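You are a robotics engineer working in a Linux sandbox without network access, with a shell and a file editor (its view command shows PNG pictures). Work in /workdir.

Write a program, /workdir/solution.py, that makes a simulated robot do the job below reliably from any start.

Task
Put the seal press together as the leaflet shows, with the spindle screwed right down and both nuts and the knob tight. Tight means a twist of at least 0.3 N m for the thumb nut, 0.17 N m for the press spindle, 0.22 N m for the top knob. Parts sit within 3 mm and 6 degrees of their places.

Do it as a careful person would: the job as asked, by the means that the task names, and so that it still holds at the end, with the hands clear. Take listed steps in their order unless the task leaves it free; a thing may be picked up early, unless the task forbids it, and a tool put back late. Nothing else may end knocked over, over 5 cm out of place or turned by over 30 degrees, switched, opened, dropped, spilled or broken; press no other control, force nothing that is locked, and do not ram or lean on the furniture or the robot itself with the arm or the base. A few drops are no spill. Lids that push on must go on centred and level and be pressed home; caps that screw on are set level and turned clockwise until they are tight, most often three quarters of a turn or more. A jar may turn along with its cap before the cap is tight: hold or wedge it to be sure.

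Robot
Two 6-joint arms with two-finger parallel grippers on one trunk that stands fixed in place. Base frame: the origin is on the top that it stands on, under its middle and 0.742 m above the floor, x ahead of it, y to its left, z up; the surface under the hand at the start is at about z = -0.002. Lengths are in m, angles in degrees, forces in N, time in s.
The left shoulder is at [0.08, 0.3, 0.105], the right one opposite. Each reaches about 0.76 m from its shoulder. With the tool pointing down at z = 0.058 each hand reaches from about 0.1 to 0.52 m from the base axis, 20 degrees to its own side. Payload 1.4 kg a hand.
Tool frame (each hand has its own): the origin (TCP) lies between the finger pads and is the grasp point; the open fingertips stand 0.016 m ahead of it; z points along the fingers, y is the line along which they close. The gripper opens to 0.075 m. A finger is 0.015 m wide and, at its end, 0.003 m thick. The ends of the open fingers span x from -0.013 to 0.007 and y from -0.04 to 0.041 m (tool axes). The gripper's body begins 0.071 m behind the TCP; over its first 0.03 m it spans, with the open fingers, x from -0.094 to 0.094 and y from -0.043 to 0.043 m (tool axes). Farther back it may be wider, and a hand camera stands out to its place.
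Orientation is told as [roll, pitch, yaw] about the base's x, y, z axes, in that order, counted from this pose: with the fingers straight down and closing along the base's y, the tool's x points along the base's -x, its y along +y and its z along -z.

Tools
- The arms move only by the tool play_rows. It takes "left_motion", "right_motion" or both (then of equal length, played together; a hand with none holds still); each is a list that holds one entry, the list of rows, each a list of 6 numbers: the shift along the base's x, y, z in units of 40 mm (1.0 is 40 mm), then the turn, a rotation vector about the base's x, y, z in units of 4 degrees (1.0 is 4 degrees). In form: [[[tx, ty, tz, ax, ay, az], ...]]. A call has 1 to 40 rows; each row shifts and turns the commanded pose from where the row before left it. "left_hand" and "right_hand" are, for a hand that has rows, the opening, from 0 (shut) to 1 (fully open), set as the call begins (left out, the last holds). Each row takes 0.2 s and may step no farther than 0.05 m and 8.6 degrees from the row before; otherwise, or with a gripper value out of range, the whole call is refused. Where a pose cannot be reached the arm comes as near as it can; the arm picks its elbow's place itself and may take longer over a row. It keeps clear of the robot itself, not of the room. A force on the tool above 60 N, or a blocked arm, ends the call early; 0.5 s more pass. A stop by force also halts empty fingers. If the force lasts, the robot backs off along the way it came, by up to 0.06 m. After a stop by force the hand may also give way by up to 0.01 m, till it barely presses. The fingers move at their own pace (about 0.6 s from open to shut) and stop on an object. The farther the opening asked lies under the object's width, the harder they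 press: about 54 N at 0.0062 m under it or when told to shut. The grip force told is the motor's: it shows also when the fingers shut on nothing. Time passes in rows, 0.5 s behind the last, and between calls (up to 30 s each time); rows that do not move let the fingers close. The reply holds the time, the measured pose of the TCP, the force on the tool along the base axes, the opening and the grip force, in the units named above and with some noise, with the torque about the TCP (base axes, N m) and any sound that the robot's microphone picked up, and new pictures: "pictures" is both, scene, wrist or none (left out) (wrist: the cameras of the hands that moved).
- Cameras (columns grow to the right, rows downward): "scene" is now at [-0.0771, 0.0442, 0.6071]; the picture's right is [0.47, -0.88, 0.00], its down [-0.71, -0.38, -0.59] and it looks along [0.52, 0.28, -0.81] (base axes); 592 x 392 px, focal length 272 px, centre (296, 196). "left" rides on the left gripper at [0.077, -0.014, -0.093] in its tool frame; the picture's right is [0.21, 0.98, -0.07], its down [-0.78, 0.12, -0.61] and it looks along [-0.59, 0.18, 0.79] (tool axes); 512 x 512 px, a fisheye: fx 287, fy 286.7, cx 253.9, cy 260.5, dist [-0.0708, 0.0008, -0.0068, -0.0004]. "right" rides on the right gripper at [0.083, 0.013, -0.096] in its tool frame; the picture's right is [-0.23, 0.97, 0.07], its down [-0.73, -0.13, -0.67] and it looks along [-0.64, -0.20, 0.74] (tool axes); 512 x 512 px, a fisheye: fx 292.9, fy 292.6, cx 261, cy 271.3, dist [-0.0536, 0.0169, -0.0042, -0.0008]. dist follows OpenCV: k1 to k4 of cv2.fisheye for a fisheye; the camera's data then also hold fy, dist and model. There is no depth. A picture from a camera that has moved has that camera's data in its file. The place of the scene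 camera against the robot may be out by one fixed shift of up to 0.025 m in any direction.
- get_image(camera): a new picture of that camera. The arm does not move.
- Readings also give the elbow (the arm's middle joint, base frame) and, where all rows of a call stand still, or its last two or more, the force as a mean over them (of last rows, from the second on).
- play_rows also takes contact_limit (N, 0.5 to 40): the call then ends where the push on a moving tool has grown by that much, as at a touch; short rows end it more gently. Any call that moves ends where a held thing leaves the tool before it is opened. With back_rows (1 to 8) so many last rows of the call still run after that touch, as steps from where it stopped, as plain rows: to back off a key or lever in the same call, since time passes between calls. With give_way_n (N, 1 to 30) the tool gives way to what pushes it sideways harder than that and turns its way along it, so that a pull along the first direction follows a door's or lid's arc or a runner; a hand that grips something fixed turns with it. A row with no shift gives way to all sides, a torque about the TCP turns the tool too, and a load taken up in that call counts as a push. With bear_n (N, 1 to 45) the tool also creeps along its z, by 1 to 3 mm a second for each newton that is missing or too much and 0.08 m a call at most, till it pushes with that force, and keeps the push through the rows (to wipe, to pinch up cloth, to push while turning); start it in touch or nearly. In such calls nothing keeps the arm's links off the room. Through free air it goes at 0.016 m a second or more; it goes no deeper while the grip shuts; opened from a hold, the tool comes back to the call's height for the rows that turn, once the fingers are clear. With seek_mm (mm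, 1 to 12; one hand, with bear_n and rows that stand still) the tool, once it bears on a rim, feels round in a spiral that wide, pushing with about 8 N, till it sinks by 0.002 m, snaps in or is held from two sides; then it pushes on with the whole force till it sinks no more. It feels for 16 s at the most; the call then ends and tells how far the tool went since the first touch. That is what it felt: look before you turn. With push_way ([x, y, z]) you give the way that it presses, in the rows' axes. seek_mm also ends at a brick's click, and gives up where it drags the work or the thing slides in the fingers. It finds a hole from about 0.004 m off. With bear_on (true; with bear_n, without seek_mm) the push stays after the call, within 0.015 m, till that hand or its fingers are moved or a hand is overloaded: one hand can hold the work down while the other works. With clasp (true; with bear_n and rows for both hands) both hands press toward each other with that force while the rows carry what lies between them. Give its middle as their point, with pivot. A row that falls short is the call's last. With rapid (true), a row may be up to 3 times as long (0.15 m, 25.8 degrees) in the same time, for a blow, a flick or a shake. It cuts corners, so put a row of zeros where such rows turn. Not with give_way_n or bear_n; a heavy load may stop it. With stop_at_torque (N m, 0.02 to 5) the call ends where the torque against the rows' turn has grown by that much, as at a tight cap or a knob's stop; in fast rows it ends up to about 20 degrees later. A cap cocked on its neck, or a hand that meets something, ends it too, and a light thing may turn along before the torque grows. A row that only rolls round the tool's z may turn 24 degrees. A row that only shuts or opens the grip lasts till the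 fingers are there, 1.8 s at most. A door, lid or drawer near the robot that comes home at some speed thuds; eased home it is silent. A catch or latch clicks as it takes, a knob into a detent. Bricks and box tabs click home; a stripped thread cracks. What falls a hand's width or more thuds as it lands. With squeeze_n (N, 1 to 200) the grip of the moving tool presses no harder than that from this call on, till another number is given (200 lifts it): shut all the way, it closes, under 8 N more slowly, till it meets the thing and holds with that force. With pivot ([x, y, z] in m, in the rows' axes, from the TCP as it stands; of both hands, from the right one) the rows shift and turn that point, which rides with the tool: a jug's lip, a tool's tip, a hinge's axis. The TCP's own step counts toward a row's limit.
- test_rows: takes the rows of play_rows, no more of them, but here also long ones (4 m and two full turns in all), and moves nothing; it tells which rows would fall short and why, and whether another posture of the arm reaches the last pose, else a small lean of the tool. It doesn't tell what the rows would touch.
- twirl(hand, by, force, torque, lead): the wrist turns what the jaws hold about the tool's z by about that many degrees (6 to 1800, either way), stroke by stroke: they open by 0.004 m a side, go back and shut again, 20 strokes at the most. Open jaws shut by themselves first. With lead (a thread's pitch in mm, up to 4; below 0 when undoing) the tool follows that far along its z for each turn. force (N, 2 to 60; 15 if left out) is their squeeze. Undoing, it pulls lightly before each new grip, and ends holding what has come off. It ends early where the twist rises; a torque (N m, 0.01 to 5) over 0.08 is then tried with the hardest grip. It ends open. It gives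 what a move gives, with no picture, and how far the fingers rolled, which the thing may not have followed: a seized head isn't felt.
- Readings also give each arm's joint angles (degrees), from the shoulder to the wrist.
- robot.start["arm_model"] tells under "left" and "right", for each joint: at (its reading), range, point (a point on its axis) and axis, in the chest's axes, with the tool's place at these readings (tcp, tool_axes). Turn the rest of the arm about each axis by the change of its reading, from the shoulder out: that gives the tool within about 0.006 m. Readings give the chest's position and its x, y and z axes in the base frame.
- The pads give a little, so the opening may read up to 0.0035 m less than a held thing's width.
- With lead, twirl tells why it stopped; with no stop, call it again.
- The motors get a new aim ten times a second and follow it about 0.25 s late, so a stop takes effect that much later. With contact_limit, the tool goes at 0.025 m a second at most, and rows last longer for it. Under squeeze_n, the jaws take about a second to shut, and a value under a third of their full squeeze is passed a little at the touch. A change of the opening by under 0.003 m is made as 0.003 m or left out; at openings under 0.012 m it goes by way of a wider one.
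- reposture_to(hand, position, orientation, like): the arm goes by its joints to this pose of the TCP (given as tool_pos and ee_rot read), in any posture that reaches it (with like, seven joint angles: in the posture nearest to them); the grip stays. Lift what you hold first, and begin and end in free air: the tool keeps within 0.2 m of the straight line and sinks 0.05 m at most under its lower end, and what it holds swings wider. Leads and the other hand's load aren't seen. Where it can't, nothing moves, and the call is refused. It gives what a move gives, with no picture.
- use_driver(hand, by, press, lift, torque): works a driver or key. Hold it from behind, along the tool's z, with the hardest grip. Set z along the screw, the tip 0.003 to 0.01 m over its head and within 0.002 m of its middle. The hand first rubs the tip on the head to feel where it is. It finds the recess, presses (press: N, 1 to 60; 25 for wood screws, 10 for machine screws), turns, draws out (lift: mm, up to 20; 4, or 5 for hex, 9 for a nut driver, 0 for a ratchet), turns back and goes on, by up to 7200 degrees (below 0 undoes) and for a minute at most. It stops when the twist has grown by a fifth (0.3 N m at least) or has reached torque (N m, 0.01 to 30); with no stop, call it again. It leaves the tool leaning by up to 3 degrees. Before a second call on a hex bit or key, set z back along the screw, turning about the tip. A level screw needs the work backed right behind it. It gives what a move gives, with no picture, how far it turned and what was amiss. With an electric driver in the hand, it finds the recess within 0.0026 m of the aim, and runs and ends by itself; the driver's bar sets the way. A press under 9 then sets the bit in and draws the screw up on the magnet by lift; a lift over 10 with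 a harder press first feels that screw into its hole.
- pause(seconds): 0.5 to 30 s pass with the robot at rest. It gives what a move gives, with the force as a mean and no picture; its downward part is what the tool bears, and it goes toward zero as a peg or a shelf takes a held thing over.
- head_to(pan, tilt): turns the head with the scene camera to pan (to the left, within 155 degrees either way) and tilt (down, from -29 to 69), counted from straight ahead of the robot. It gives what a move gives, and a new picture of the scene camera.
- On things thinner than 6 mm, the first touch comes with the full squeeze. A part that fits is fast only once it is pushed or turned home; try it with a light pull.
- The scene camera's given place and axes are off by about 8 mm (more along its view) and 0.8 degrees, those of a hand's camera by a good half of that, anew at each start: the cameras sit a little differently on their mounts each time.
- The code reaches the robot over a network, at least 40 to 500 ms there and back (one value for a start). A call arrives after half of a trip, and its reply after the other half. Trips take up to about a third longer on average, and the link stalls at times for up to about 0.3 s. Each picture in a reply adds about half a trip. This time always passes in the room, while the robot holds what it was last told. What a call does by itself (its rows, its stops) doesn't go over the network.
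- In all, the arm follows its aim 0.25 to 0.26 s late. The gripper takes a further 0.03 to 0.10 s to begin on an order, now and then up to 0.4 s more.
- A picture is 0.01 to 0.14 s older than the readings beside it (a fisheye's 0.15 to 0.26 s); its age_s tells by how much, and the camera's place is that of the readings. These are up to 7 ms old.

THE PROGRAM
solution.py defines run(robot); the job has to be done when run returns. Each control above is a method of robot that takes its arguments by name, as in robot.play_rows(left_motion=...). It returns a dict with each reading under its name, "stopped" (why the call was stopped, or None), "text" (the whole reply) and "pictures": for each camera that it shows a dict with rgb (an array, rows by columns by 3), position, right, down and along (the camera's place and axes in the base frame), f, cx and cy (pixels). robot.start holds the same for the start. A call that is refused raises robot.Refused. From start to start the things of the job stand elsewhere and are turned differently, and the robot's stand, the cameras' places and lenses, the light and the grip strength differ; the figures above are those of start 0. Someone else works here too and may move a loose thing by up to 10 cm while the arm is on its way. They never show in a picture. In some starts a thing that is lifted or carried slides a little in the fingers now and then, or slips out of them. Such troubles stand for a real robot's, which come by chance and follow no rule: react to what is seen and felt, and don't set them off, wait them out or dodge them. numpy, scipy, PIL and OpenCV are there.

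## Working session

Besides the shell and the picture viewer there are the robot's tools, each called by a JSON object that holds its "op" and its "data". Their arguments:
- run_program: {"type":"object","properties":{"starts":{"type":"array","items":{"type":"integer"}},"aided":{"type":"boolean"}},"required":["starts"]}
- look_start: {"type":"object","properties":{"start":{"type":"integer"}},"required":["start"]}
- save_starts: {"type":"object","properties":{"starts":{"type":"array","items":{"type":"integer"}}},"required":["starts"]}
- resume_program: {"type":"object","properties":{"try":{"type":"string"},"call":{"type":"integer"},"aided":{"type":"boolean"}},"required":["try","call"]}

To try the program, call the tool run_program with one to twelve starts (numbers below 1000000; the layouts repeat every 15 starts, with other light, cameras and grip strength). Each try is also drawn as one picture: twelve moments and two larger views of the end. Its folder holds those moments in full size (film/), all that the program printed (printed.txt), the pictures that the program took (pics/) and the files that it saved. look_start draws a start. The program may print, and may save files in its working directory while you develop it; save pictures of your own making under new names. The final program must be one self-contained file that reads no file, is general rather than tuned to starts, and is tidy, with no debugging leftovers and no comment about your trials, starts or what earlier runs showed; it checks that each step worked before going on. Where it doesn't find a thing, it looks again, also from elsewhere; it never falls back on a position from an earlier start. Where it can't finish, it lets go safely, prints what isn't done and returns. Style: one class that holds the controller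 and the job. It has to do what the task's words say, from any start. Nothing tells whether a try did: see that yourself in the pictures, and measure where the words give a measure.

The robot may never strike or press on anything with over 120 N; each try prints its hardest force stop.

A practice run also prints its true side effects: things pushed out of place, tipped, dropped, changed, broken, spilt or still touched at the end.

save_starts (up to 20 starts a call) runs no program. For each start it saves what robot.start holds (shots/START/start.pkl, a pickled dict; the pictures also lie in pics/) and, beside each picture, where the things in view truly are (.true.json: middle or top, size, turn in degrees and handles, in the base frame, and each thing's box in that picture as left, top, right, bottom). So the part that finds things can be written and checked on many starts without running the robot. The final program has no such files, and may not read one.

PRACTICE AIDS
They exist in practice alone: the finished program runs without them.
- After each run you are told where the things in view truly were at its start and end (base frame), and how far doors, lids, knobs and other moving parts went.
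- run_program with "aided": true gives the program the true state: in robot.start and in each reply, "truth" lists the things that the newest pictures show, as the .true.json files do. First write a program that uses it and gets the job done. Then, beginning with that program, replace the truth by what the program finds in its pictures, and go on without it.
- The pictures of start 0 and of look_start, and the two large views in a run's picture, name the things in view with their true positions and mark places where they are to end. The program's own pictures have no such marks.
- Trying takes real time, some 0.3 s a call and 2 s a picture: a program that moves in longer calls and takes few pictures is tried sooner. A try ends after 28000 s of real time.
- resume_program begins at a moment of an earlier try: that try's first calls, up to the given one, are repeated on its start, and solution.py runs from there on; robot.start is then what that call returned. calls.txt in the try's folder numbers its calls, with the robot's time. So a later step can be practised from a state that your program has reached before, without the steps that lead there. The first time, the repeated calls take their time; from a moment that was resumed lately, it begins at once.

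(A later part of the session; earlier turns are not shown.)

```bash
cd /workdir && cat src/70_job.py | tail -n +421
```

```text
            swept = (start - heading(self.tool(arm)[:, 1]) + 0.2) % (2 * np.pi) - 0.2
            now, turned = angles[0] - swept, turned + max(swept, 3)
            tool = shift(z=-swept * part.pitch * MM / (2 * np.pi)) @ tool
            if not free:
                now, tight = self.tighten(thing, tool, now, angles, np.median(drags) + part.twist)
        self.slide(arm, self.tool(arm) @ shift(z=-0.03))
        if not tight:
            raise RuntimeError(f"the {thing.kind} does not get tight")

    def twist(self, arm):
        return self.reply[arm.hand + "_ft_torque"][2]

    def tighten(self, thing, tool, now, angles, needed):
        """Turns on in small steps with the hardest grip, till the twist is well over what is needed or the pads slip.
        Tells the angle reached and whether the part is tight."""
        arm, start, twists = self.worker, min(angles[0], angles.mean() + 25 * DEG), []
        self.stroke(arm, thing, tool, np.linspace(now, start, 12))
        arm.aim = arm.joints
        self.grip(arm, 0)
        for now in angles[angles < start][:14]:
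            self.follow(arm, self.arc(arm, thing, tool, np.array([now])))
            twists.append(self.twist(arm) - needed)
            if np.count_nonzero(np.array(twists) > 0.25) > 1 or twists[-1] > 0.4:
                break
        self.grip(arm, arm.width + 0.013)
        return now, max(twists) > 0.08

    def find_square(self, spindle):
        """Learns how the square of the spindle has come to stand."""
        vote = 0
        for roll in (-60, -20, 20, 60):
            picture = self.view(self.worker, self.middle(spindle), 0.05, roll * DEG, 15 * DEG)
            self.sight_all(picture)
            vote += square_vote(picture, rescaled(inverse(self.camera(picture)) @ self.place(spindle), 1 / self.size))
        self.expect(spindle, self.place(spindle) @ turn(Z, np.angle(vote) / 4), (0.3, 0.3, 0.5, 0.2, 0.2, 0))

    # ------------------------------------------------------------ the job

    def height_on_seat(self, thing, x):
        """How far above its seat the cameras show a part to sit, or None if it isn't on there."""
        part, seats = PARTS[thing.kind], self.seats(thing.kind, x)
        if thing.rest is None or norm((self.spot(thing) - seats[0])[:2, 3]) > 0.02:
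            return None
        spot, thing.fitted, thing.found = self.spot(thing), True, True
        seat = seats[norm(gap(spot, seats)[:, 3:]).argmin()]
        heights = sorted(np.arange(0, part.gates[0] - part.seat, 4) * self.mm, key=lambda height: abs(seat[2, 3] + height - spot[2, 3]))
        for roll in (0, 60, -60):
            picture = self.view(self.worker, self.middle(thing), 0.05, roll * DEG, 15 * DEG)
            self.sight(self.base, picture)
            for height in dict.fromkeys([*heights[:4], 0]):
                self.expect(thing, self.place(self.base) @ shift(z=height) @ seat, (1, 1, 2, 1, 1, 1.5))
                if self.sight(thing, picture):
                    return (self.spot(thing) - seat)[2, 3]
        thing.fitted = thing.found = False
        self.expect(thing, self.place(self.base) @ shift(seat[0, 3]), np.zeros(6))
        return None

    def recover(self):
        """Frees the hands after any trouble: lays down what they hold, and lifts them."""
        for arm in self.arms:
            thing, arm.aim = arm.held, arm.joints
            if thing and arm.width > 0.008:
                with suppress(RuntimeError):
                    spot, grasp = self.spot(thing), inverse(self.place(thing)) @ self.tool(arm)
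                    self.rise(arm, max(0.12 * self.size * (norm(spot[:2, 3]) < 0.08) - spot[2, 3], 0.02))
                    places = self.free_places(arm, thing, 90 if thing.kind == "spindle" else 0)
                    for place in self.places_for(arm, thing, places, grasp)[:1]:
                        self.put_down(arm, place)
            if arm.held:
                self.let_go(arm, False)
                thing.found = False
                self.expect(thing, shift(z=-self.spot(thing)[2, 3]) @ self.place(thing), np.zeros(6))
            elif self.clearance(arm, [arm.joints], self.obstacles(arm))[0] < 0.015:
                self.grip(arm, arm.width + 0.012)
                self.rise(arm, 0.04)

    def step(self, kind, x):
        """Fits one part, and begins anew after any trouble."""
        thing = min((thing for thing in self.kit if thing.kind == kind and not thing.fitted),
                    key=lambda thing: 1 if thing.rest is None else norm(self.middle(thing) - self.middle(self.base)))
        for attempt in range(8):
            try:
                if self.height_on_seat(thing, x) is None:
                    self.fetch(thing, x)
                    self.fit(thing, x)
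                    if PARTS[kind].pitch and self.height_on_seat(thing, x) is None:
                        raise RuntimeError(f"the {kind} has not stayed on its thread")
                if PARTS[kind].pitch:
                    self.screw_down(thing)
                    self.expect(thing, self.place(self.base) @ self.seats(kind, x)[0], (1, 1, 2, 0.3, 0.3, 0))
                height = self.height_on_seat(thing, x)
                if height is None or height > 0.003:
                    raise RuntimeError(f"the {kind} does not sit home")
                if kind == "spindle":
                    self.find_square(thing)
                return
            except RuntimeError as trouble:
                print(f"Trouble: {trouble}.")
                self.recover()
        raise RuntimeError(f"the {kind} could not be fitted")

    def work(self):
        try:
            if self.worker is None:
                self.survey()
            for step in STEPS[len(self.done):]:
                self.step(*step)
                self.done.append(step)
            print("The seal press is put together.")
        except RuntimeError as trouble:
            print(f"Stopped: {trouble}. Not fitted:", ", ".join(kind for kind, _ in STEPS[len(self.done):]))
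        for arm in self.arms:
            with suppress(RuntimeError):
                self.park(arm)


def run(robot):
    SealPress(robot).work()
```

```bash
cd /workdir && cat src/45_parts.py src/50_core.py
```

```text
# ---------------------------------------------------------------- the parts (in mm, for a kit of size 1)

def part(grip, width, seat, gates, squeeze=200, pitch=0, twist=0):
    """grip: height at which it is held. seat and gates: height of its foot when it is home, and where it may catch on
    the way there. twist: what counts as tight (N m)."""
    return Record(grip=grip, width=width, seat=seat, gates=gates, squeeze=squeeze, pitch=pitch, twist=twist)


PARTS = {
    "die": part(16, 40, 16, (22,)),
    "sleeve": part(25, 25, 22, (109, 84), squeeze=20),
    "plate": part(20, 42, 42, (95, 70)),
    "bridge": part(10, 36, 84, (109,)),
    "nut": part(11, 27.2, 102, (109,), pitch=1.25, twist=0.3),
    "spindle": part(41, 31, 76, (106,), pitch=2, twist=0.17),
    "fly arm": part(8.5, 26, 127, (143, 135)),
    "knob": part(17.5, 29, 136, (143,), pitch=1.25, twist=0.22),
}
STEPS = (("die", 0), ("sleeve", -62), ("sleeve", 62), ("plate", 0), ("bridge", 0), ("nut", -62), ("nut", 62),
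         ("spindle", 0), ("fly arm", 0), ("knob", 0))
MIDDLES = {"base": 0, "block": 17.5 * MM, **{kind: PARTS[kind].grip * MM for kind in PARTS}}
KIT = ("base", "bridge", "fly arm", "plate", "block", "die", "sleeve", "sleeve", "knob", "nut", "nut", "spindle")
FACES = {"spindle": (0, 90), "sleeve": (0, 90), "knob": (0, 90), "nut": (0, 90, 180)}  # how far it may lie tipped over
FAINT = {"spindle": 0.52, "block": 0.6, "bridge": 0.62, "plate": 0.66}  # the share of the outline that has to show, where it is low
CAPS = ("nut", "knob")  # they stay on only once their thread has caught
ENDS = {"plate": (-66, 66), "bridge": (-66, 66), "fly arm": (-82, 82)}
HOSTS = {"spindle": "bridge", "fly arm": "spindle", "knob": "spindle"}
SEARCH = [(0, 0)] * 2 + [(0.75 * MM * n ** 0.5 * np.cos(2.4 * n), 0.75 * MM * n ** 0.5 * np.sin(2.4 * n)) for n in range(1, 15)]


# ---------------------------------------------------------------- the controller and the job

class SealPress:
    """Trouble that a step can't get over is raised as RuntimeError."""

    def __init__(self, robot):
        self.robot, self.reply = robot, robot.start
        self.mean, self.doubt = np.zeros(0), np.zeros((0, 0))
        self.size_slot, self.table_slot = self.unknown([0.05], 1), self.unknown([0.006], -0.003)
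        self.head = Record(shift=self.unknown([0.014] * 3), mount=self.unknown([0.008, 0.008, 0.012] + [0.8 * DEG] * 3))
        self.arms = [self.new_arm(hand) for hand in HANDS]
        *self.kit, self.stand_in = (Record(kind=kind, slot=self.unknown(np.zeros(6)), rest=None, found=False, fitted=False)
                                    for kind in (*KIT, None))
        self.base, self.worker = self.kit[0], None
        self.done, self.backdrop, self.furniture = [], [], list(NECK)
        for arm in self.arms:
            x, y = arm.foot[:2] / MM
            self.furniture += [box("robot", 76, 204, -20, 22, x, y, 20), lathe("robot", [(48, 0), (48, 70)], x, y, 12),
                               lathe("robot", [(62, 70), (62, 145)], x, y, 12)]

    # ------------------------------------------------------------ the estimate (an iterated Kalman filter)

    def unknown(self, spread, value=0):
        slot = slice(len(self.mean), len(self.mean) + len(spread))
        self.mean, self.doubt = np.pad(self.mean, (0, len(spread))), np.pad(self.doubt, (0, len(spread)))
        self.forget(slot, spread)
        self.mean[slot] = value
        return slot

    def forget(self, slot, spread, kept=0.0):
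        self.mean[slot] *= kept
        self.doubt[slot] *= kept
        self.doubt[:, slot] *= kept
        self.doubt[slot, slot] += (1 - kept ** 2) * np.diag(np.square(spread))

    def linearise(self, function):
        values = function(self.mean + np.eye(len(self.mean) + 1, len(self.mean), -1) * 1e-6)
        return values[0], (values[1:] - values[0]).T / 1e-6

    def learn(self, miss, noise, gate=np.inf):
        """Takes in that miss(state) is zero within the noise, unless that is too unlikely."""
        before = self.mean
        for _ in range(3):
            value, slopes = self.linearise(miss)
            value = value + slopes @ (before - self.mean)
            expected = slopes @ self.doubt @ slopes.T + noise
            gain = np.linalg.solve(expected, slopes @ self.doubt).T
            self.mean = before - gain @ value
        self.surprise = value @ np.linalg.solve(expected, value)
        if self.surprise > gate:
            self.mean = before
            return False
        rest = np.eye(len(before)) - gain @ slopes
        self.doubt = rest @ self.doubt @ rest.T + gain @ noise @ gain.T
        return True

    @property
    def size(self):
        return self.mean[self.size_slot][0]

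    @property
    def mm(self):
        """One millimetre of the shapes, at the size of this kit."""
        return self.size * MM

    @property
    def things(self):
        """All that has been seen. A thing that isn't found any more counts as lying where it last was."""
        return [thing for thing in self.kit if thing.rest is not None]

    def new_arm(self, hand):
        told = told_tool(self.reply, hand)
        foot = np.array(self.reply["chest position"]) + [*self.reply["arm_model"][hand]["point"][0][:2], 0]
        joints = solve_joints(shift(*-foot) @ told)
        arm = Record(hand=hand, foot=foot, joints=joints, aim=joints, side=np.zeros(6), held=None, width=FULL_OPENING,
                     lens=inverse(told) @ told_camera(self.reply["pictures"][hand]), lessons=0,
                     parking=PARKING * [np.sign(foot[1]), 1, 1, 1, 1, 1],
                     offset=self.unknown(np.array([0.7, 1, 1, 5, 1.5, 1.5]) * DEG), shift=self.unknown([0.03] * 3),
                     give=self.unknown(np.array([0, 0.08, 0.15, 0.5, 1, 0]) * DEG, np.array([0, 0.07, 0.2, 0.7, 1.5, 0]) * DEG),
                     play=self.unknown([0.07 * DEG] * 6), drift=self.unknown([0.12 * DEG] * 6),
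                     mount=self.unknown([0.004] * 3 + [0.45 * DEG] * 3))
        home = skeleton(HOME)[-1][:3, 3] + foot
        self.learn(lambda state: self.tool(arm, HOME, state)[..., :3, 3] - home, np.eye(3) * 0.005 ** 2)
        return arm

    def joint_errors(self, arm, joints, state):
        return (state[..., arm.offset] + state[..., arm.drift] + state[..., arm.give] * weight_torques(joints)
                - state[..., arm.play] * arm.side)

    def links(self, arm, joints, state):
        foot = pose(position=arm.foot + state[..., arm.shift])
        return [foot @ frame for frame in skeleton(joints + self.joint_errors(arm, joints, state))]

    def tool(self, arm, joints=None, state=None):
        """Where the tool truly is when the joints read so."""
        return self.links(arm, arm.joints if joints is None else joints, self.mean if state is None else state)[-1]

    def posture(self, arm, tool):
        """What the joints have to read for the tool truly to be there."""
        joints = solve_joints(shift(*-arm.foot - self.mean[arm.shift]) @ tool)
        return joints - self.joint_errors(arm, joints - self.mean[arm.offset], self.mean)

    def camera(self, picture, state=None):
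        state, arm = self.mean if state is None else state, picture["arm"]
        if arm is None:
            return pose(position=state[..., self.head.shift]) @ nudge(told_camera(picture), state[..., self.head.mount])
        return nudge(self.tool(arm, picture["joints"], state) @ arm.lens, state[..., arm.mount])

    def support(self, thing, state):
        """The frame that a thing moves with: a hand's, the base's or the table's."""
        for arm in self.arms:
            if arm.held is thing:
                return self.tool(arm, state=state)
        return self.place(self.base, state) if thing.fitted else shift(z=state[..., self.table_slot][..., 0])

    def place(self, thing, state=None):
        state = self.mean if state is None else state
        return self.support(thing, state) @ nudge(thing.rest, state[..., thing.slot])

    def expect(self, thing, place, spread):
        """From now on the thing is thought to be there, give or take spread (mm and degrees, in its support's axes)."""
        thing.rest = inverse(self.support(thing, self.mean)) @ place
        self.forget(thing.slot, np.zeros(6))
        back, pivot = thing.rest[:3, :3].T, Z * MIDDLES[thing.kind]
        steps = np.block([[back, np.cross(pivot, back.T).T], [0 * back, back]]) * spread * ([MM] * 3 + [DEG] * 3)
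        self.doubt[thing.slot, thing.slot] = steps @ steps.T

    def middle(self, thing):
        return carry(self.place(thing), Z * MIDDLES[thing.kind] * self.size)

    def solids(self, things):
        return [part for thing in things for part in moved(SHAPES[thing.kind], self.place(thing), self.size)]

    def leaflet_and_wall(self):
        return self.backdrop and moved(self.backdrop, self.place(self.base))

    # ------------------------------------------------------------ looking

    def fingers(self, arm):
        return [part for side, shape in FINGERS.items() for part in moved(shape, shift(y=side * arm.width / 2))]

    def limbs(self, arm, joints):
        frames = self.links(arm, joints, self.mean)
        return [part for link, shape in LIMBS.items() for part in moved(shape, frames[link])]

    def develop(self, shot, arm=None):
        """A picture with its linear light and the mask of what the lens and the hand leave free."""
        light = cv2.GaussianBlur((shot["rgb"].astype(np.float32) / 160) ** 2.2, (0, 0), 0.7)
        picture = dict(shot, arm=arm, light=light, joints=arm and arm.joints)
        picture["lit"] = np.pad(np.ones(np.subtract(light.shape[:2], 6), np.uint8), 3)
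        if arm:
            rim = turn(Z, np.arange(90) * 4 * DEG) @ turn(Y, 63 * DEG)
            picture["lit"] &= cv2.fillConvexPoly(0 * picture["lit"], project(picture, rim[:, :3, 2]).astype(np.int32), 1)
        picture["free"] = picture["lit"].copy()
        for other in self.arms:
            shape = moved(self.fingers(arm) + PALM, self.tool(arm)) if other is arm else self.limbs(other, other.joints)
            blot(picture["free"], picture, shape, inverse(self.camera(picture)))
        return picture

    def look(self, arm):
        self.follow(arm, [arm.aim], pictures="wrist")
        return self.develop(self.reply["pictures"][arm.hand], arm)

    def sight_fingers(self, picture):
        """Learns how the camera sits on the hand."""
        arm = picture["arm"]

        def view(state):
            return inverse(nudge(arm.lens, state[..., arm.mount]))
        fit = self.match(picture, self.fingers(arm), view, picture["lit"])
        if fit and fit.score > 0.55:
            self.learn(lambda state: gap(fit.frame, view(state)), self.fit_noise(fit, 0.004) * 3, 40)

    def match(self, picture, shape, view, free, around=()):
        """The best fit of a shape near where view(state) expects it in the camera's axes."""
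        frame = prior = view(self.mean)
        slopes = self.linearise(lambda state: gap(prior, view(state)))[1]
        doubt = slopes @ self.doubt @ slopes.T + np.diag(np.square([0.3 * MM] * 3 + [0.15 * DEG] * 3))
        marks, random = outline(shape, inverse(prior)[:3, 3], around), np.random.default_rng(0)
        edges = find_edges(picture, marks, prior, 2, free)
        if edges is None:
            return None
        blur = np.sqrt(np.percentile(((edges.slopes @ doubt) * edges.slopes).sum(1), 80))
        shares, reaches = ((2, 0.4, 0.1), (8, 5, 3)) if blur > 4 else ((2,), (4, 3))
        for share in shares:
            steps = random.multivariate_normal(np.zeros(6), share * doubt, int(np.clip(share * blur ** 2 / 2, 3 * len(shares), 60)))
            steps[0] = 0
            fits = [fit_outline(picture, marks, nudge(frame, step), prior, 4 * doubt, reaches, free) for step in steps]
            if not any(fits):
                return None
            frame = max(filter(None, fits), key=lambda fit: fit.support.sum() * fit.score).frame
            marks = outline(shape, inverse(frame)[:3, 3], around)
        return fit_outline(picture, marks, frame, prior, 9 * doubt, (3, 2, 2), free)

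    @staticmethod
    def fit_noise(fit, size_error):
        sight = inverse(fit.frame)[:3, 3] * size_error
        noise = 2 * np.linalg.inv(fit.knowledge + np.eye(6)) + np.diag(np.square([0.1 * MM] * 3 + [0.05 * DEG] * 3))
        noise[:3, :3] += np.outer(sight, sight)
        return noise

    def view_of(self, thing, picture):
        """For a state, the pose in the camera's axes that a thing of size 1 would need to look like this one."""
        return lambda state: rescaled(inverse(self.camera(picture, state)) @ self.place(thing, state), 1 / state[..., self.size_slot])

    def take_in(self, thing, picture, fit):
        view, noise = self.view_of(thing, picture), self.fit_noise(fit, 0.008 if thing.kind in ROUND else 0.002)
        return self.learn(lambda state: gap(fit.frame, view(state)), noise, 40)

    def sight(self, thing, picture):
        """Looks for a thing where it is expected and learns from it. Tells whether it is there, or None if it is hidden."""
        others = self.solids(other for other in self.kit if other.found and other is not thing) + self.leaflet_and_wall()
        around = moved(others, rescaled(inverse(self.place(thing)), 1 / self.size), 1 / self.size)
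        fit = self.match(picture, SHAPES[thing.kind], self.view_of(thing, picture), picture["free"], around)
        if fit is None or fit.shown < 0.3 or fit.length.sum() < (40 if picture["arm"] else 20):
            return None
        return bool(fit.score > 0.8 * FAINT.get(thing.kind, 0.7)) and self.take_in(thing, picture, fit)

    def sight_parts(self, picture, reach=0.3):
        """Sights what lies near the camera. A loose thing that isn't at its place no longer counts as found."""
        eye, held = self.camera(picture)[:3, 3], picture["arm"] and picture["arm"].held
        for thing in self.kit[1:]:
            if thing.found and thing is not held and norm(self.middle(thing) - eye) < reach:
                thing.found = self.sight(thing, picture) is not False or thing.fitted

    def sight_all(self, picture, reach=0.3):
        if norm(self.middle(self.base) - self.camera(picture)[:3, 3]) < reach + 0.15:
            self.sight(self.base, picture)
        self.sight_parts(picture, reach)

    # ------------------------------------------------------------ moving

    def call(self, name, **arguments):
        try:
            self.reply = getattr(self.robot, name)(**arguments)
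        except self.robot.Refused as refusal:
            raise RuntimeError(f"the robot refused a call ({refusal})") from refusal
        for arm in self.arms:
            joints = solve_joints(shift(*-arm.foot) @ told_tool(self.reply, arm.hand)) - PLAY * arm.side
            if norm(joints - arm.joints) > 0.1 * DEG:
                self.forget(arm.drift, [0.12 * DEG] * 6, 0.85 * np.exp(-norm(joints - arm.joints)))
            arm.joints, arm.width = joints, self.reply[arm.hand + "_grip_width"]

    def follow(self, arm, path, opening=None, **options):
        """Plays one row for each posture. A joint that turns back is sent across its dead band at once."""
        aims = [arm.aim + DEAD_BAND * arm.side]
        for joints in path:
            arm.side = np.clip(arm.side + (joints - arm.aim) / (0.04 * DEG), -1, 1)
            arm.aim = joints
            aims.append(joints + DEAD_BAND * arm.side)
        tools = skeleton(np.array(aims))[-1]
        turns = Rotation.from_matrix((tools[1:] @ inverse(tools[:-1]))[:, :3, :3]).as_rotvec()
        rows = []
        for row in np.c_[np.diff(tools[:, :3, 3], axis=0) / 0.04, turns / (4 * DEG)]:
            count = int(max(norm(row[:3]) / 1.24, norm(row[3:]) / 2.14) / (3 if options.get("rapid") else 1)) + 1
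            rows += [(row / count).tolist()] * count
        if opening is not None:
            options[arm.hand + "_hand"] = float(np.clip(opening / FULL_OPENING, 0, 1))
        for first in range(0, len(rows), 40):
            self.call("play_rows", **{arm.hand + "_motion": [rows[first:first + 40]]}, **options)
            if self.reply["stopped"]:
                arm.aim = arm.joints
                return False
        return True

    def line(self, arm, goal, stride=0.3):
        """Postures along the straight way from the present aim to a pose of the tool."""
        start = self.tool(arm, arm.aim)
        corners = self.posture(arm, nudge(start, np.linspace(0, 1, 7)[1:, None] * gap(start, goal)))
        return spread_rows([arm.aim, *np.clip(corners, *LIMITS)], stride)

    def slide(self, arm, goal, stride=0.3, **options):
        return self.follow(arm, self.line(arm, goal, stride), **options)

    def rise(self, arm, height, stride=0.3):
        self.slide(arm, shift(z=height) @ self.tool(arm), stride)
        arm.aim = arm.joints

    def grip(self, arm, opening, squeeze=200):
        self.follow(arm, [arm.aim], opening, squeeze_n=squeeze)

    def body(self, arm, path, width):
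        """Beads that cover the arm at each posture, and their radii."""
        frames = self.links(arm, np.asarray(path), self.mean)
        finger_beads = FINGER_BEADS + [0, width / 2, 0, 0]
        lens = nudge(arm.lens, self.mean[arm.mount]) @ shift(z=-0.008)
        groups = {**ARM_BEADS, 6: np.vstack([HAND_BEADS, finger_beads, finger_beads * [1, -1, 1, 1], [*lens[:3, 3], 0.019]])}
        return (np.concatenate([carry(frames[link], group[:, :3]) for link, group in groups.items()], 1),
                np.concatenate([group[:, 3] for group in groups.values()]))

    def obstacles(self, arm, *spared):
        """The solids that an arm has to keep off while the other is parked; the table is the last."""
        things = (thing for thing in self.things if not any(thing is free for free in (arm.held, *spared)))
        other = self.other(arm)
        return [*self.furniture, *self.leaflet_and_wall(), *self.limbs(other, other.parking), *self.solids(things),
                *moved(TABLE, shift(z=self.mean[self.table_slot][0]))]

    def other(self, arm):
        return self.arms[arm is self.arms[0]]

    def clearance(self, arm, path, obstacles, width=None):
        points, radii = self.body(arm, path, arm.width if width is None else width)
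        if arm.held:
            load = np.vstack([part.points[::9] for part in self.solids([arm.held])])
            load = carry(self.tool(arm, np.asarray(path)) @ inverse(self.tool(arm)), load)
            points, radii = np.concatenate([points, load], 1), np.pad(radii, (0, load.shape[1]))
        return room_between(points, radii, obstacles)

    def travel(self, arm, goal, opening=None):
        """Goes to a posture by the shortest of some ways that keeps well clear of everything."""
        if goal is not arm.parking:
            self.park(self.other(arm))
        start, obstacles, width = arm.aim, self.obstacles(arm), max(arm.width, opening or 0)
        routes = [[start, goal]]
        for height, radius in product((0.24, 0.3, 0.36, 0.42), (0.5, 0.36, 0.27, 0.18)):
            first, second = hoist(start, height, radius), hoist(goal, height, radius)
            routes += [[start, *stops, goal] for stops in ([first], [second], [first, second])
                       if joint_room(np.array(stops)).min() > -DEG]
        best, best_spare = None, -np.inf
        for route in sorted(routes, key=lambda route: norm(np.diff(route, axis=0)[:, :4]).sum()):
            path = np.vstack([start, spread_rows(route, 0.35)])
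            room = self.clearance(arm, path, obstacles, width)
            along = np.arange(len(path)) * 0.002
            wanted = np.minimum(0.025, np.minimum(0.7 * room[0] + along, 0.7 * room[-1] + along[::-1]))
            spare = (room - wanted)[1:].min()
            if spare > best_spare:
                best, best_spare = route, spare
            if spare >= 0:
                break
        if best_spare < -0.02:
            raise RuntimeError("no clear way for the arm")
        arrived = self.follow(arm, spread_rows(best), opening)
        arm.aim = arm.joints
        if not arrived or np.abs(arm.joints - goal).max() > 6 * DEG:
            raise RuntimeError(f"the {arm.hand} arm did not arrive ({self.reply['stopped']})")

    def park(self, arm):
        if np.abs(arm.joints - arm.parking).max() > 6 * DEG:
            self.travel(arm, arm.parking)

    def settle(self, arm, goal, way=-Z):
        """Goes to a pose nearby so that every joint ends ready to move on along way, without slack."""
        joints, onward = self.posture(arm, np.array([goal, shift(*0.01 * way) @ goal]))
        side = np.where(np.abs(onward - joints) > 0.1 * DEG, np.sign(onward - joints), np.where(arm.side < 0, -1, 1))
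        back = joints - side * 1.5 * DEAD_BAND
        self.follow(arm, np.clip([*spread_rows([arm.aim, back], 0.4), back, (back + joints) / 2, joints], *LIMITS))
        arm.aim = arm.joints
```

```bash
cd /workdir && cat src/60_find.py src/35_detect.py
```

```text
    # ------------------------------------------------------------ finding things

    def unexplained(self, picture):
        """The mask of what is neither the robot nor a thing already found, and the mask of the table in that."""
        mask, eye, backdrop = picture["free"].copy(), self.camera(picture), self.leaflet_and_wall()
        blot(mask, picture, self.furniture, inverse(eye), 2)
        table = blot(mask, picture, self.solids(thing for thing in self.kit if thing.found), inverse(eye), 1).copy()
        rows, columns = np.nonzero(table)
        ways = sight_lines(picture, np.c_[columns, rows]) @ eye[:3, :3].T
        points = eye[:3, 3] - ways * eye[2, 3] / np.minimum(ways[:, 2:], -1e-3)
        table[rows, columns] = self.within(points, 0.85) & (room_between(points[:, None], 0, backdrop[1:]) > 0)
        return mask, blot(table, picture, backdrop[:1], inverse(eye), 2)

    def within(self, points, reach):
        return (np.min([norm(points[:, :2] - arm.foot[:2]) for arm in self.arms], 0) < reach) & (points[:, 0] > -0.12)

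    def resting(self, kind, face, points, spins):
        """Poses of a thing that lies on that face with its middle over these points."""
        rest = turn(Y, face * DEG) @ shift(z=-MIDDLES[kind] * self.size)
        height = self.mean[self.table_slot][0] - min(part.corners[:, 2].min() for part in moved(SHAPES[kind], rest, self.size))
        height += 5.5 * self.mm * (kind == "spindle" and face == 0)
        if kind != "base":
            on_base = (np.abs(carry(inverse(self.place(self.base)), points)[:, :2]) < np.array([110, 45]) * self.mm).all(1)
            height = height + 14.7 * self.mm * on_base
        return shift(points[:, 0], points[:, 1], height) @ turn(Z, spins) @ rest

    def guesses(self, kind, face, picture, maps, points):
        """The few places among these points where the colours look most like that thing, each with the points tested."""
        lean = turn(Y, face * DEG) @ shift(z=-MIDDLES[kind])
        core, probes = ({paint: carry(inverse(lean), tops) for paint, tops in top_points(moved(SHAPES[kind], lean), *extent).items()}
                        for extent in ((0.04 if kind == "base" else 0.021, 10), (0.2, 48)))

        def score(marks, spots, spin):
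            frames = inverse(self.camera(picture)) @ self.resting(kind, face, spots, spin)
            return paint_shares(picture, maps, marks, rescaled(frames, 1 / self.size)).prod(0) ** (1 / len(marks))
        likely = points[np.argsort(-score(core, points, 0))[:1000]]
        spins = [0] if kind in ROUND and face != 90 else np.arange(0, 360 if face else 180, 7.5) * DEG
        scores = np.array([score(probes, likely, spin) for spin in spins])
        for _ in range(4):
            spin, index = np.unravel_index(scores.argmax(), scores.shape)
            for flip in (0, np.pi)[:(scores[spin, index] > 0.3) * (1 + (face == 90))]:
                yield self.resting(kind, face, likely[[index]], spins[spin] + flip)[0], probes
            scores[:, norm(likely - likely[index]) < 0.025] = 0

    def judge(self, kind, picture, maps, free, place, probes):
        """How strongly the picture shows such a thing near that place (0 if it doesn't), with the place and the fit."""
        self.stand_in.kind = kind
        self.expect(self.stand_in, place, (5, 5, 3, 1.5, 1.5, 12 if kind in ROUND else 6))
        view, own = self.view_of(self.stand_in, picture), np.zeros(len(self.mean), bool)
        own[self.stand_in.slot] = own[self.size_slot] = True
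        fit = self.match(picture, SHAPES[kind], lambda state: view(np.where(own, state, self.mean)), free)
        if fit is None or fit.shown < 0.6 or fit.length.sum() < 20:
            return 0, place, fit
        fit.colours = paint_shares(picture, maps, probes, fit.frame[None])[1:, 0]
        score = fit.score - (place[2, 2] < 0.9 and kind != "spindle") * 12 / fit.length.sum()
        likely = score > FAINT.get(kind, 0.7) and fit.colours.min() > 0.22
        return likely * score ** 3 * np.exp(np.log(fit.colours + 1e-9).mean()) * fit.shown, place, fit

    def discover(self, picture, things):
        """Looks for these things in a picture: anywhere, or round where they last were. The spindle stands only in its block."""
        (free, table), eye = self.unexplained(picture), self.camera(picture)
        if table.sum() < 2000:
            return
        maps = paint_maps(picture, table, 0.08 * picture["f"] / eye[2, 3])
        points = np.array(list(product(np.arange(-0.1, 0.85, 0.004), np.arange(-0.9, 0.9, 0.004), [0.01])))
        points = points[self.within(points, 0.75) & (norm(points - eye[:3, 3]) < max(2.2 * eye[2, 3] - 0.12, 0.33))]
        hints = cv2.dilate(np.max([maps[paint] for paint in PAINTS if paint != "polish"], 0) * table, np.ones((5, 5)))
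        pixels = project(picture, carry(inverse(eye), points)).round().astype(int).clip(0, np.subtract(free.shape[::-1], 1))
        hints = hints[pixels[:, 1], pixels[:, 0]]
        points = points[np.argsort(-hints)[:min(np.count_nonzero(hints > 0.25), 20000)]]
        for thing in things:
            trials = [(0, None, None)]
            for face in FACES.get(thing.kind, (0,)):
                mask, spots = table, points if thing.rest is None else points[norm(points - self.middle(thing)) < 0.15]
                if (thing.kind, face) == ("spindle", 0):
                    mask, spots = picture["free"], np.array([self.middle(block) for block in self.things if block.kind == "block"])
                shown = {paint: values * (free if paint == "hole" else mask) for paint, values in maps.items()}
                if len(spots):
                    trials += [self.judge(thing.kind, picture, shown, free | mask, *guess)
                               for guess in self.guesses(thing.kind, face, picture, shown, spots)]
            merit, place, fit = max(trials, key=lambda trial: trial[0])
            if merit:
                self.welcome(thing, place, picture, fit)
                table &= blot(free, picture, self.solids([thing]), inverse(self.camera(picture)), 1)

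    def welcome(self, thing, place, picture, fit):
        """Takes a thing as found, and gives up smaller ones that were only a piece of it."""
        self.expect(thing, place, (60, 60, 0, 0, 0, 20) if thing is self.base else (60, 60, 1.5, 1.5, 1.5, 20))
        thing.found = self.take_in(thing, picture, fit)
        for other in self.things:
            if (KIT.index(other.kind) > KIT.index(thing.kind) and not other.fitted
                    and room_between(self.middle(other)[None, None], 0, self.solids([thing]))[0] < 0.003):
                other.found, other.rest = False, None

    def review(self, picture):
        self.sight_all(picture, 0.3 if picture["arm"] else 2)
        if not all(thing.found for thing in self.kit):
            self.discover(picture, [thing for thing in self.kit if not thing.found])

    # ------------------------------------------------------------ viewpoints

    def overview(self, pan):
        for arm in self.arms:
            self.park(arm)
        self.call("head_to", pan=pan, tilt=53)
        return self.develop(self.reply["pictures"]["scene"])

    def view(self, arm, point, height, roll=0, tilt=0):
        """A picture of a point from about that height above it, with the hand turned about so."""
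        bearing = heading(point - arm.foot)
        rolls, tilts, backs, ups = np.array(list(product(np.arange(-100, 101, 25) * DEG, np.arange(0, 46, 15) * DEG,
                                                         (-0.1, -0.04, 0, 0.05, 0.1, 0.2), (0, 0.04)))).T
        frames = shift(*point) @ shift(z=height + ups) @ turn(Z, bearing) @ shift(-backs)
        tools = frames @ turn(Y, -tilts) @ turn(Z, rolls) @ DOWN
        postures = self.posture(arm, tools)
        sights = unit(carry(inverse(tools), [point])[:, 0] - arm.lens[:3, 3])
        cost = (np.abs(rolls - roll) + np.abs(tilts - tilt) + 4 * np.abs(backs) + 5 * ups
                + 8 * np.maximum(norm(sights - unit(np.array([-0.3, 0, 1]))) - 0.2, 0))
        cost[joint_room(postures) < 2 * DEG] = np.inf
        order = np.argsort(cost)[:min(100, np.isfinite(cost).sum())]
        margin = 0.02 if arm.lessons > 2 else 0.035
        clear = order[self.clearance(arm, postures[order], self.obstacles(arm), FULL_OPENING) > margin] if len(order) else []
        if not len(clear):
            raise RuntimeError("there is no place to look from")
        self.travel(arm, postures[clear[0]], None if arm.held else FULL_OPENING)
        return self.look(arm)

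    def arm_for(self, point):
        """The working arm, unless the point is much nearer to the other and far from it."""
        return min(self.arms, key=lambda arm: max(norm((point - arm.foot)[:2]), 0.64 * (arm is not self.worker)))

    def train(self, arm):
        """Learns an arm's errors from five good views of the base."""
        for roll, tilt in ((0, 0), (-75, 0), (-50, 30), (25, 30), (75, 0), (25, 0), (-25, 15), (50, 15), (-50, 0), (0, 30)):
            if arm.lessons < 5:
                picture = self.view(arm, self.middle(self.base), 0.16, roll * DEG, tilt * DEG)
                self.sight_fingers(picture)
                if self.sight(self.base, picture):
                    self.sight_parts(picture)
                    arm.lessons += 1
        if arm.lessons < 3:
            raise RuntimeError(f"the {arm.hand} hand's camera does not show the base")

    def lookouts(self, hint):
        """Pictures from more and more places, beginning round a point."""
        spots = [carry(shift(*arm.foot[:2]) @ turn(Z, bearing * DEG), X * radius)
                 for arm, radius, bearing in product(self.arms, (0.2, 0.52), (-45, 0, 45))]
        for count, point in enumerate([hint, *sorted(spots, key=lambda spot: norm(spot - hint))]):
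            if count % 4 == 1:
                yield self.overview((0, 20, -20)[count // 4])
            with suppress(RuntimeError):
                yield self.view(self.arm_for(point), point, 0.16, (0, 50, -50)[count % 3] * DEG)

    def survey(self):
        """Finds the base, the leaflet and the loose things, and gets to know the arm that is nearer to the base."""
        for pan in (0, 25, -25, 0):
            picture = self.overview(pan)
            self.discover(picture, [self.base])
            if self.base.found:
                break
            self.base.rest = None
        else:
            raise RuntimeError("the base of the press is not to be seen")
        self.place_leaflet(picture)
        self.discover(picture, self.kit[1:])
        self.worker = min(self.arms, key=lambda arm: norm(arm.foot - self.middle(self.base)))
        self.train(self.worker)
        self.place_leaflet(picture)
        pictures = self.lookouts(self.tool(self.worker, self.worker.parking)[:3, 3] * [1, 1, 0])
        while len(self.things) < len(self.kit) and (picture := next(pictures, None)):
            self.review(picture)

    def place_leaflet(self, picture):
        """Finds the leaflet, and takes the room behind it as walled off."""
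        base = self.place(self.base)
        facing = turn(Z, np.pi * (base[:2, 1] @ (base - self.camera(picture))[:2, 3] < 0))
        front, width = find_leaflet(picture, inverse(self.camera(picture)) @ base @ facing)
        corners = [(x, y, z) for x in (-500, 500) for y, z in ((0, 0), (0, 15), (360, 632), (460, 0))]
        wall = box("wall", 4000, 2000, -100, 1500, 0, 1000 + (front[1, 3] + 0.45 * width) / MM, 500)
        self.backdrop = moved([solid("paper", corners, 40)], facing @ front, width) + moved([wall], facing)

    def locate(self, thing):
        """Finds a loose part, and makes sure of it from close by."""
        pictures = self.lookouts(self.middle(self.base if thing.rest is None else thing) * [1, 1, 0])
        for attempt in range(20):
            if thing.found or attempt == 0 and thing.rest is not None:
                point, thing.found = self.middle(thing), False
                arm = self.arm_for(point)
                self.train(arm)
                picture = self.view(arm, point, 0.09, (0, 50, -50)[attempt % 3] * DEG)
                self.review(picture)
                thing.found = thing.found or thing.rest is not None and bool(self.sight(thing, picture))
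                if thing.found and norm(self.middle(thing) - point) < 0.05:
                    return
            if not thing.found and (picture := next(pictures, None)):
                thing.rest = thing.rest if attempt < 1 else None
                self.review(picture)
        raise RuntimeError(f"the {thing.kind} is not to be found")


# ---------------------------------------------------------------- colours

PAINTS = {  # logarithms of red to green, of green to blue and of brightness to the table's: their means and spreads
    "black": ((0.12, 0.05, -1.8), (0.2, 0.22, 0.75)), "hole": ((0.7, 0.1, -2), (1.5, 0.8, 0.9)),
    "green": ((-0.2, 0.24, -1.8), (0.22, 0.2, 0.7)), "brass": ((0.55, 1.25, -0.8), (0.3, 0.5, 0.75)),
    "copper": ((1.1, 0.7, -1.05), (0.3, 0.4, 0.7)), "red": ((1.6, 0.1, -1.15), (0.45, 0.45, 0.7)),
    "steel": ((0.1, 0.05, -0.5), (0.22, 0.25, 0.9)), "square": ((0.08, 0, -0.35), (0.22, 0.25, 0.9)),
    "thread": ((0.08, 0, -0.1), (0.22, 0.25, 0.9)), "polish": ((0.17, 0, 0), (0.3, 0.3, 0.7)),
    "wood": ((0.5, 0.85, -0.6), (0.22, 0.45, 0.7)),
}


def tints(light, ground):
    """The colours as PAINTS gives them; half of the table's own tint is taken for the camera's cast."""
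    light = light / np.sqrt(ground * ground.mean(-1, keepdims=True))
    red, green, blue = np.moveaxis(np.log(light + 0.03 + 0.03 * light.mean(-1, keepdims=True)), -1, 0)
    return np.stack([red - green, green - blue, (red + green + blue) / 3], -1)


def paint_maps(picture, table, span):
    """How much each pixel looks like each paint (and unlike the table within span pixels of it), and like a rim."""
    filled = np.where(table[..., None], picture["rgb"], np.median(picture["rgb"][table > 0], 0).astype(np.uint8))
    ground = (cv2.medianBlur(filled, 2 * min(int(span), 120) + 1) / np.float32(160)) ** 2.2 + 1e-3
    tint, width = tints(picture["light"], ground), max(int(span / 40), 1) * 2 + 1
    plain = np.exp(-norm((tint - tints(ground, ground)) / np.float32([0.25, 0.3, 0.6])) ** 2)
    rough = np.clip(norm(cv2.morphologyEx(tint, cv2.MORPH_GRADIENT, np.ones((width, width)))) / 0.6 - 0.1, 0.05, 1)
    odd = {"polish": 1 - 0.4 * plain, "steel": rough, "thread": rough, "square": rough}
    return {"rim": rough, **{paint: odd.get(paint, 1 - 0.9 * plain) * np.exp(-norm((tint - mean) / spread) ** 2 / 6)
                             for paint, (mean, spread) in zip(PAINTS, np.float32(list(PAINTS.values())))}}


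def top_points(shape, reach, count):
    """For each paint and for the rim, some points that show it from above within that reach of the origin."""
    grid = np.stack(np.meshgrid(np.arange(-114, 115, 2), np.arange(-48, 49, 2), 0), -1)[:, :, 0] * MM
    ways = unit(grid.reshape(-1, 3) - 10 * Z)
    depth, which = cast(shape, 10 * Z, ways)
    rim = cv2.erode(np.uint8(which >= 0).reshape(grid.shape[:2]), np.ones((3, 3))).ravel() == 0
    near = np.random.default_rng(0).permutation(np.flatnonzero((which >= 0) & (norm(grid).ravel() < reach)))
    points, paints = 10 * Z + ways[near] * depth[near, None], np.array([part.paint for part in shape])[which[near]]
    groups = {"rim": rim[near], **{paint: paints == paint for paint in np.unique(paints)}}
    return {paint: points[group][:count] for paint, group in groups.items() if group.any()}


def paint_shares(picture, maps, probes, frames):
    """How well each paint bears out each of these poses (in the camera's axes)."""
    return np.array([sample(maps[paint], project(picture, carry(frames, points))).mean(1) for paint, points in probes.items()])


def leaflet_face(across, up):
    """Points of a leaflet of width 1, from the middle of its front edge."""
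    return np.stack([across, 0.36 * up, 0.015 + 0.617 * up], -1)


def find_leaflet(picture, frame):
    """Pose and width of the leaflet, a sheet with print up to its edges that stands behind that frame and faces it."""
    tone = np.log(picture["light"] + 0.02)
    paper = cv2.morphologyEx(tone, cv2.MORPH_CLOSE, np.ones((7, 7)))
    ink = np.float32((paper - tone).mean(2) > 0.15) * picture["free"]
    ink = np.minimum(4 * cv2.GaussianBlur(ink, (0, 0), 4), 1)
    run = np.linspace(-0.47, 0.47, 12)
    rim = np.vstack([np.c_[run, 0 * run + side][:, ::order] for side in (-0.5, 0.5) for order in (1, -1)])
    marks = leaflet_face(*np.vstack([rim * scale + [0, 0.5] for scale in (0.5, 0.8, 1.15, 0.985, 1.015)]).T)
    random, span = np.random.default_rng(0), np.array([0.3, 0.12, 15 * DEG, 0.07])
    guesses = random.uniform(-1, 1, (10000, 4))
    for spread in 0.15 * 0.8 ** np.arange(12):
        x, y, spin, width = ([0, 0.24, 0, 0.42] + span * guesses.clip(-1, 1)).T
        poses = shift(x, y) @ turn(Z, spin)
        pixels = project(picture, carry(frame @ poses, marks * width[:, None, None]))
        inks, tones = sample(ink, pixels).reshape(-1, 5, len(rim)), sample(paper, pixels).reshape(-1, 5, len(rim), 3)
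        edge = np.minimum(norm(tones[:, 3] - tones[:, 4]), 1) ** 0.5 * sample(picture["free"], pixels[:, -len(rim):])
        order = np.argsort(-(inks[:, 0] + inks[:, 1] - inks[:, 2] + 2 * edge).mean(1))[:100]
        guesses = np.vstack([guesses[order], guesses[order.repeat(20)] + spread * random.normal(size=(2000, 4))])
    return poses[order[0]], width[order[0]]
```

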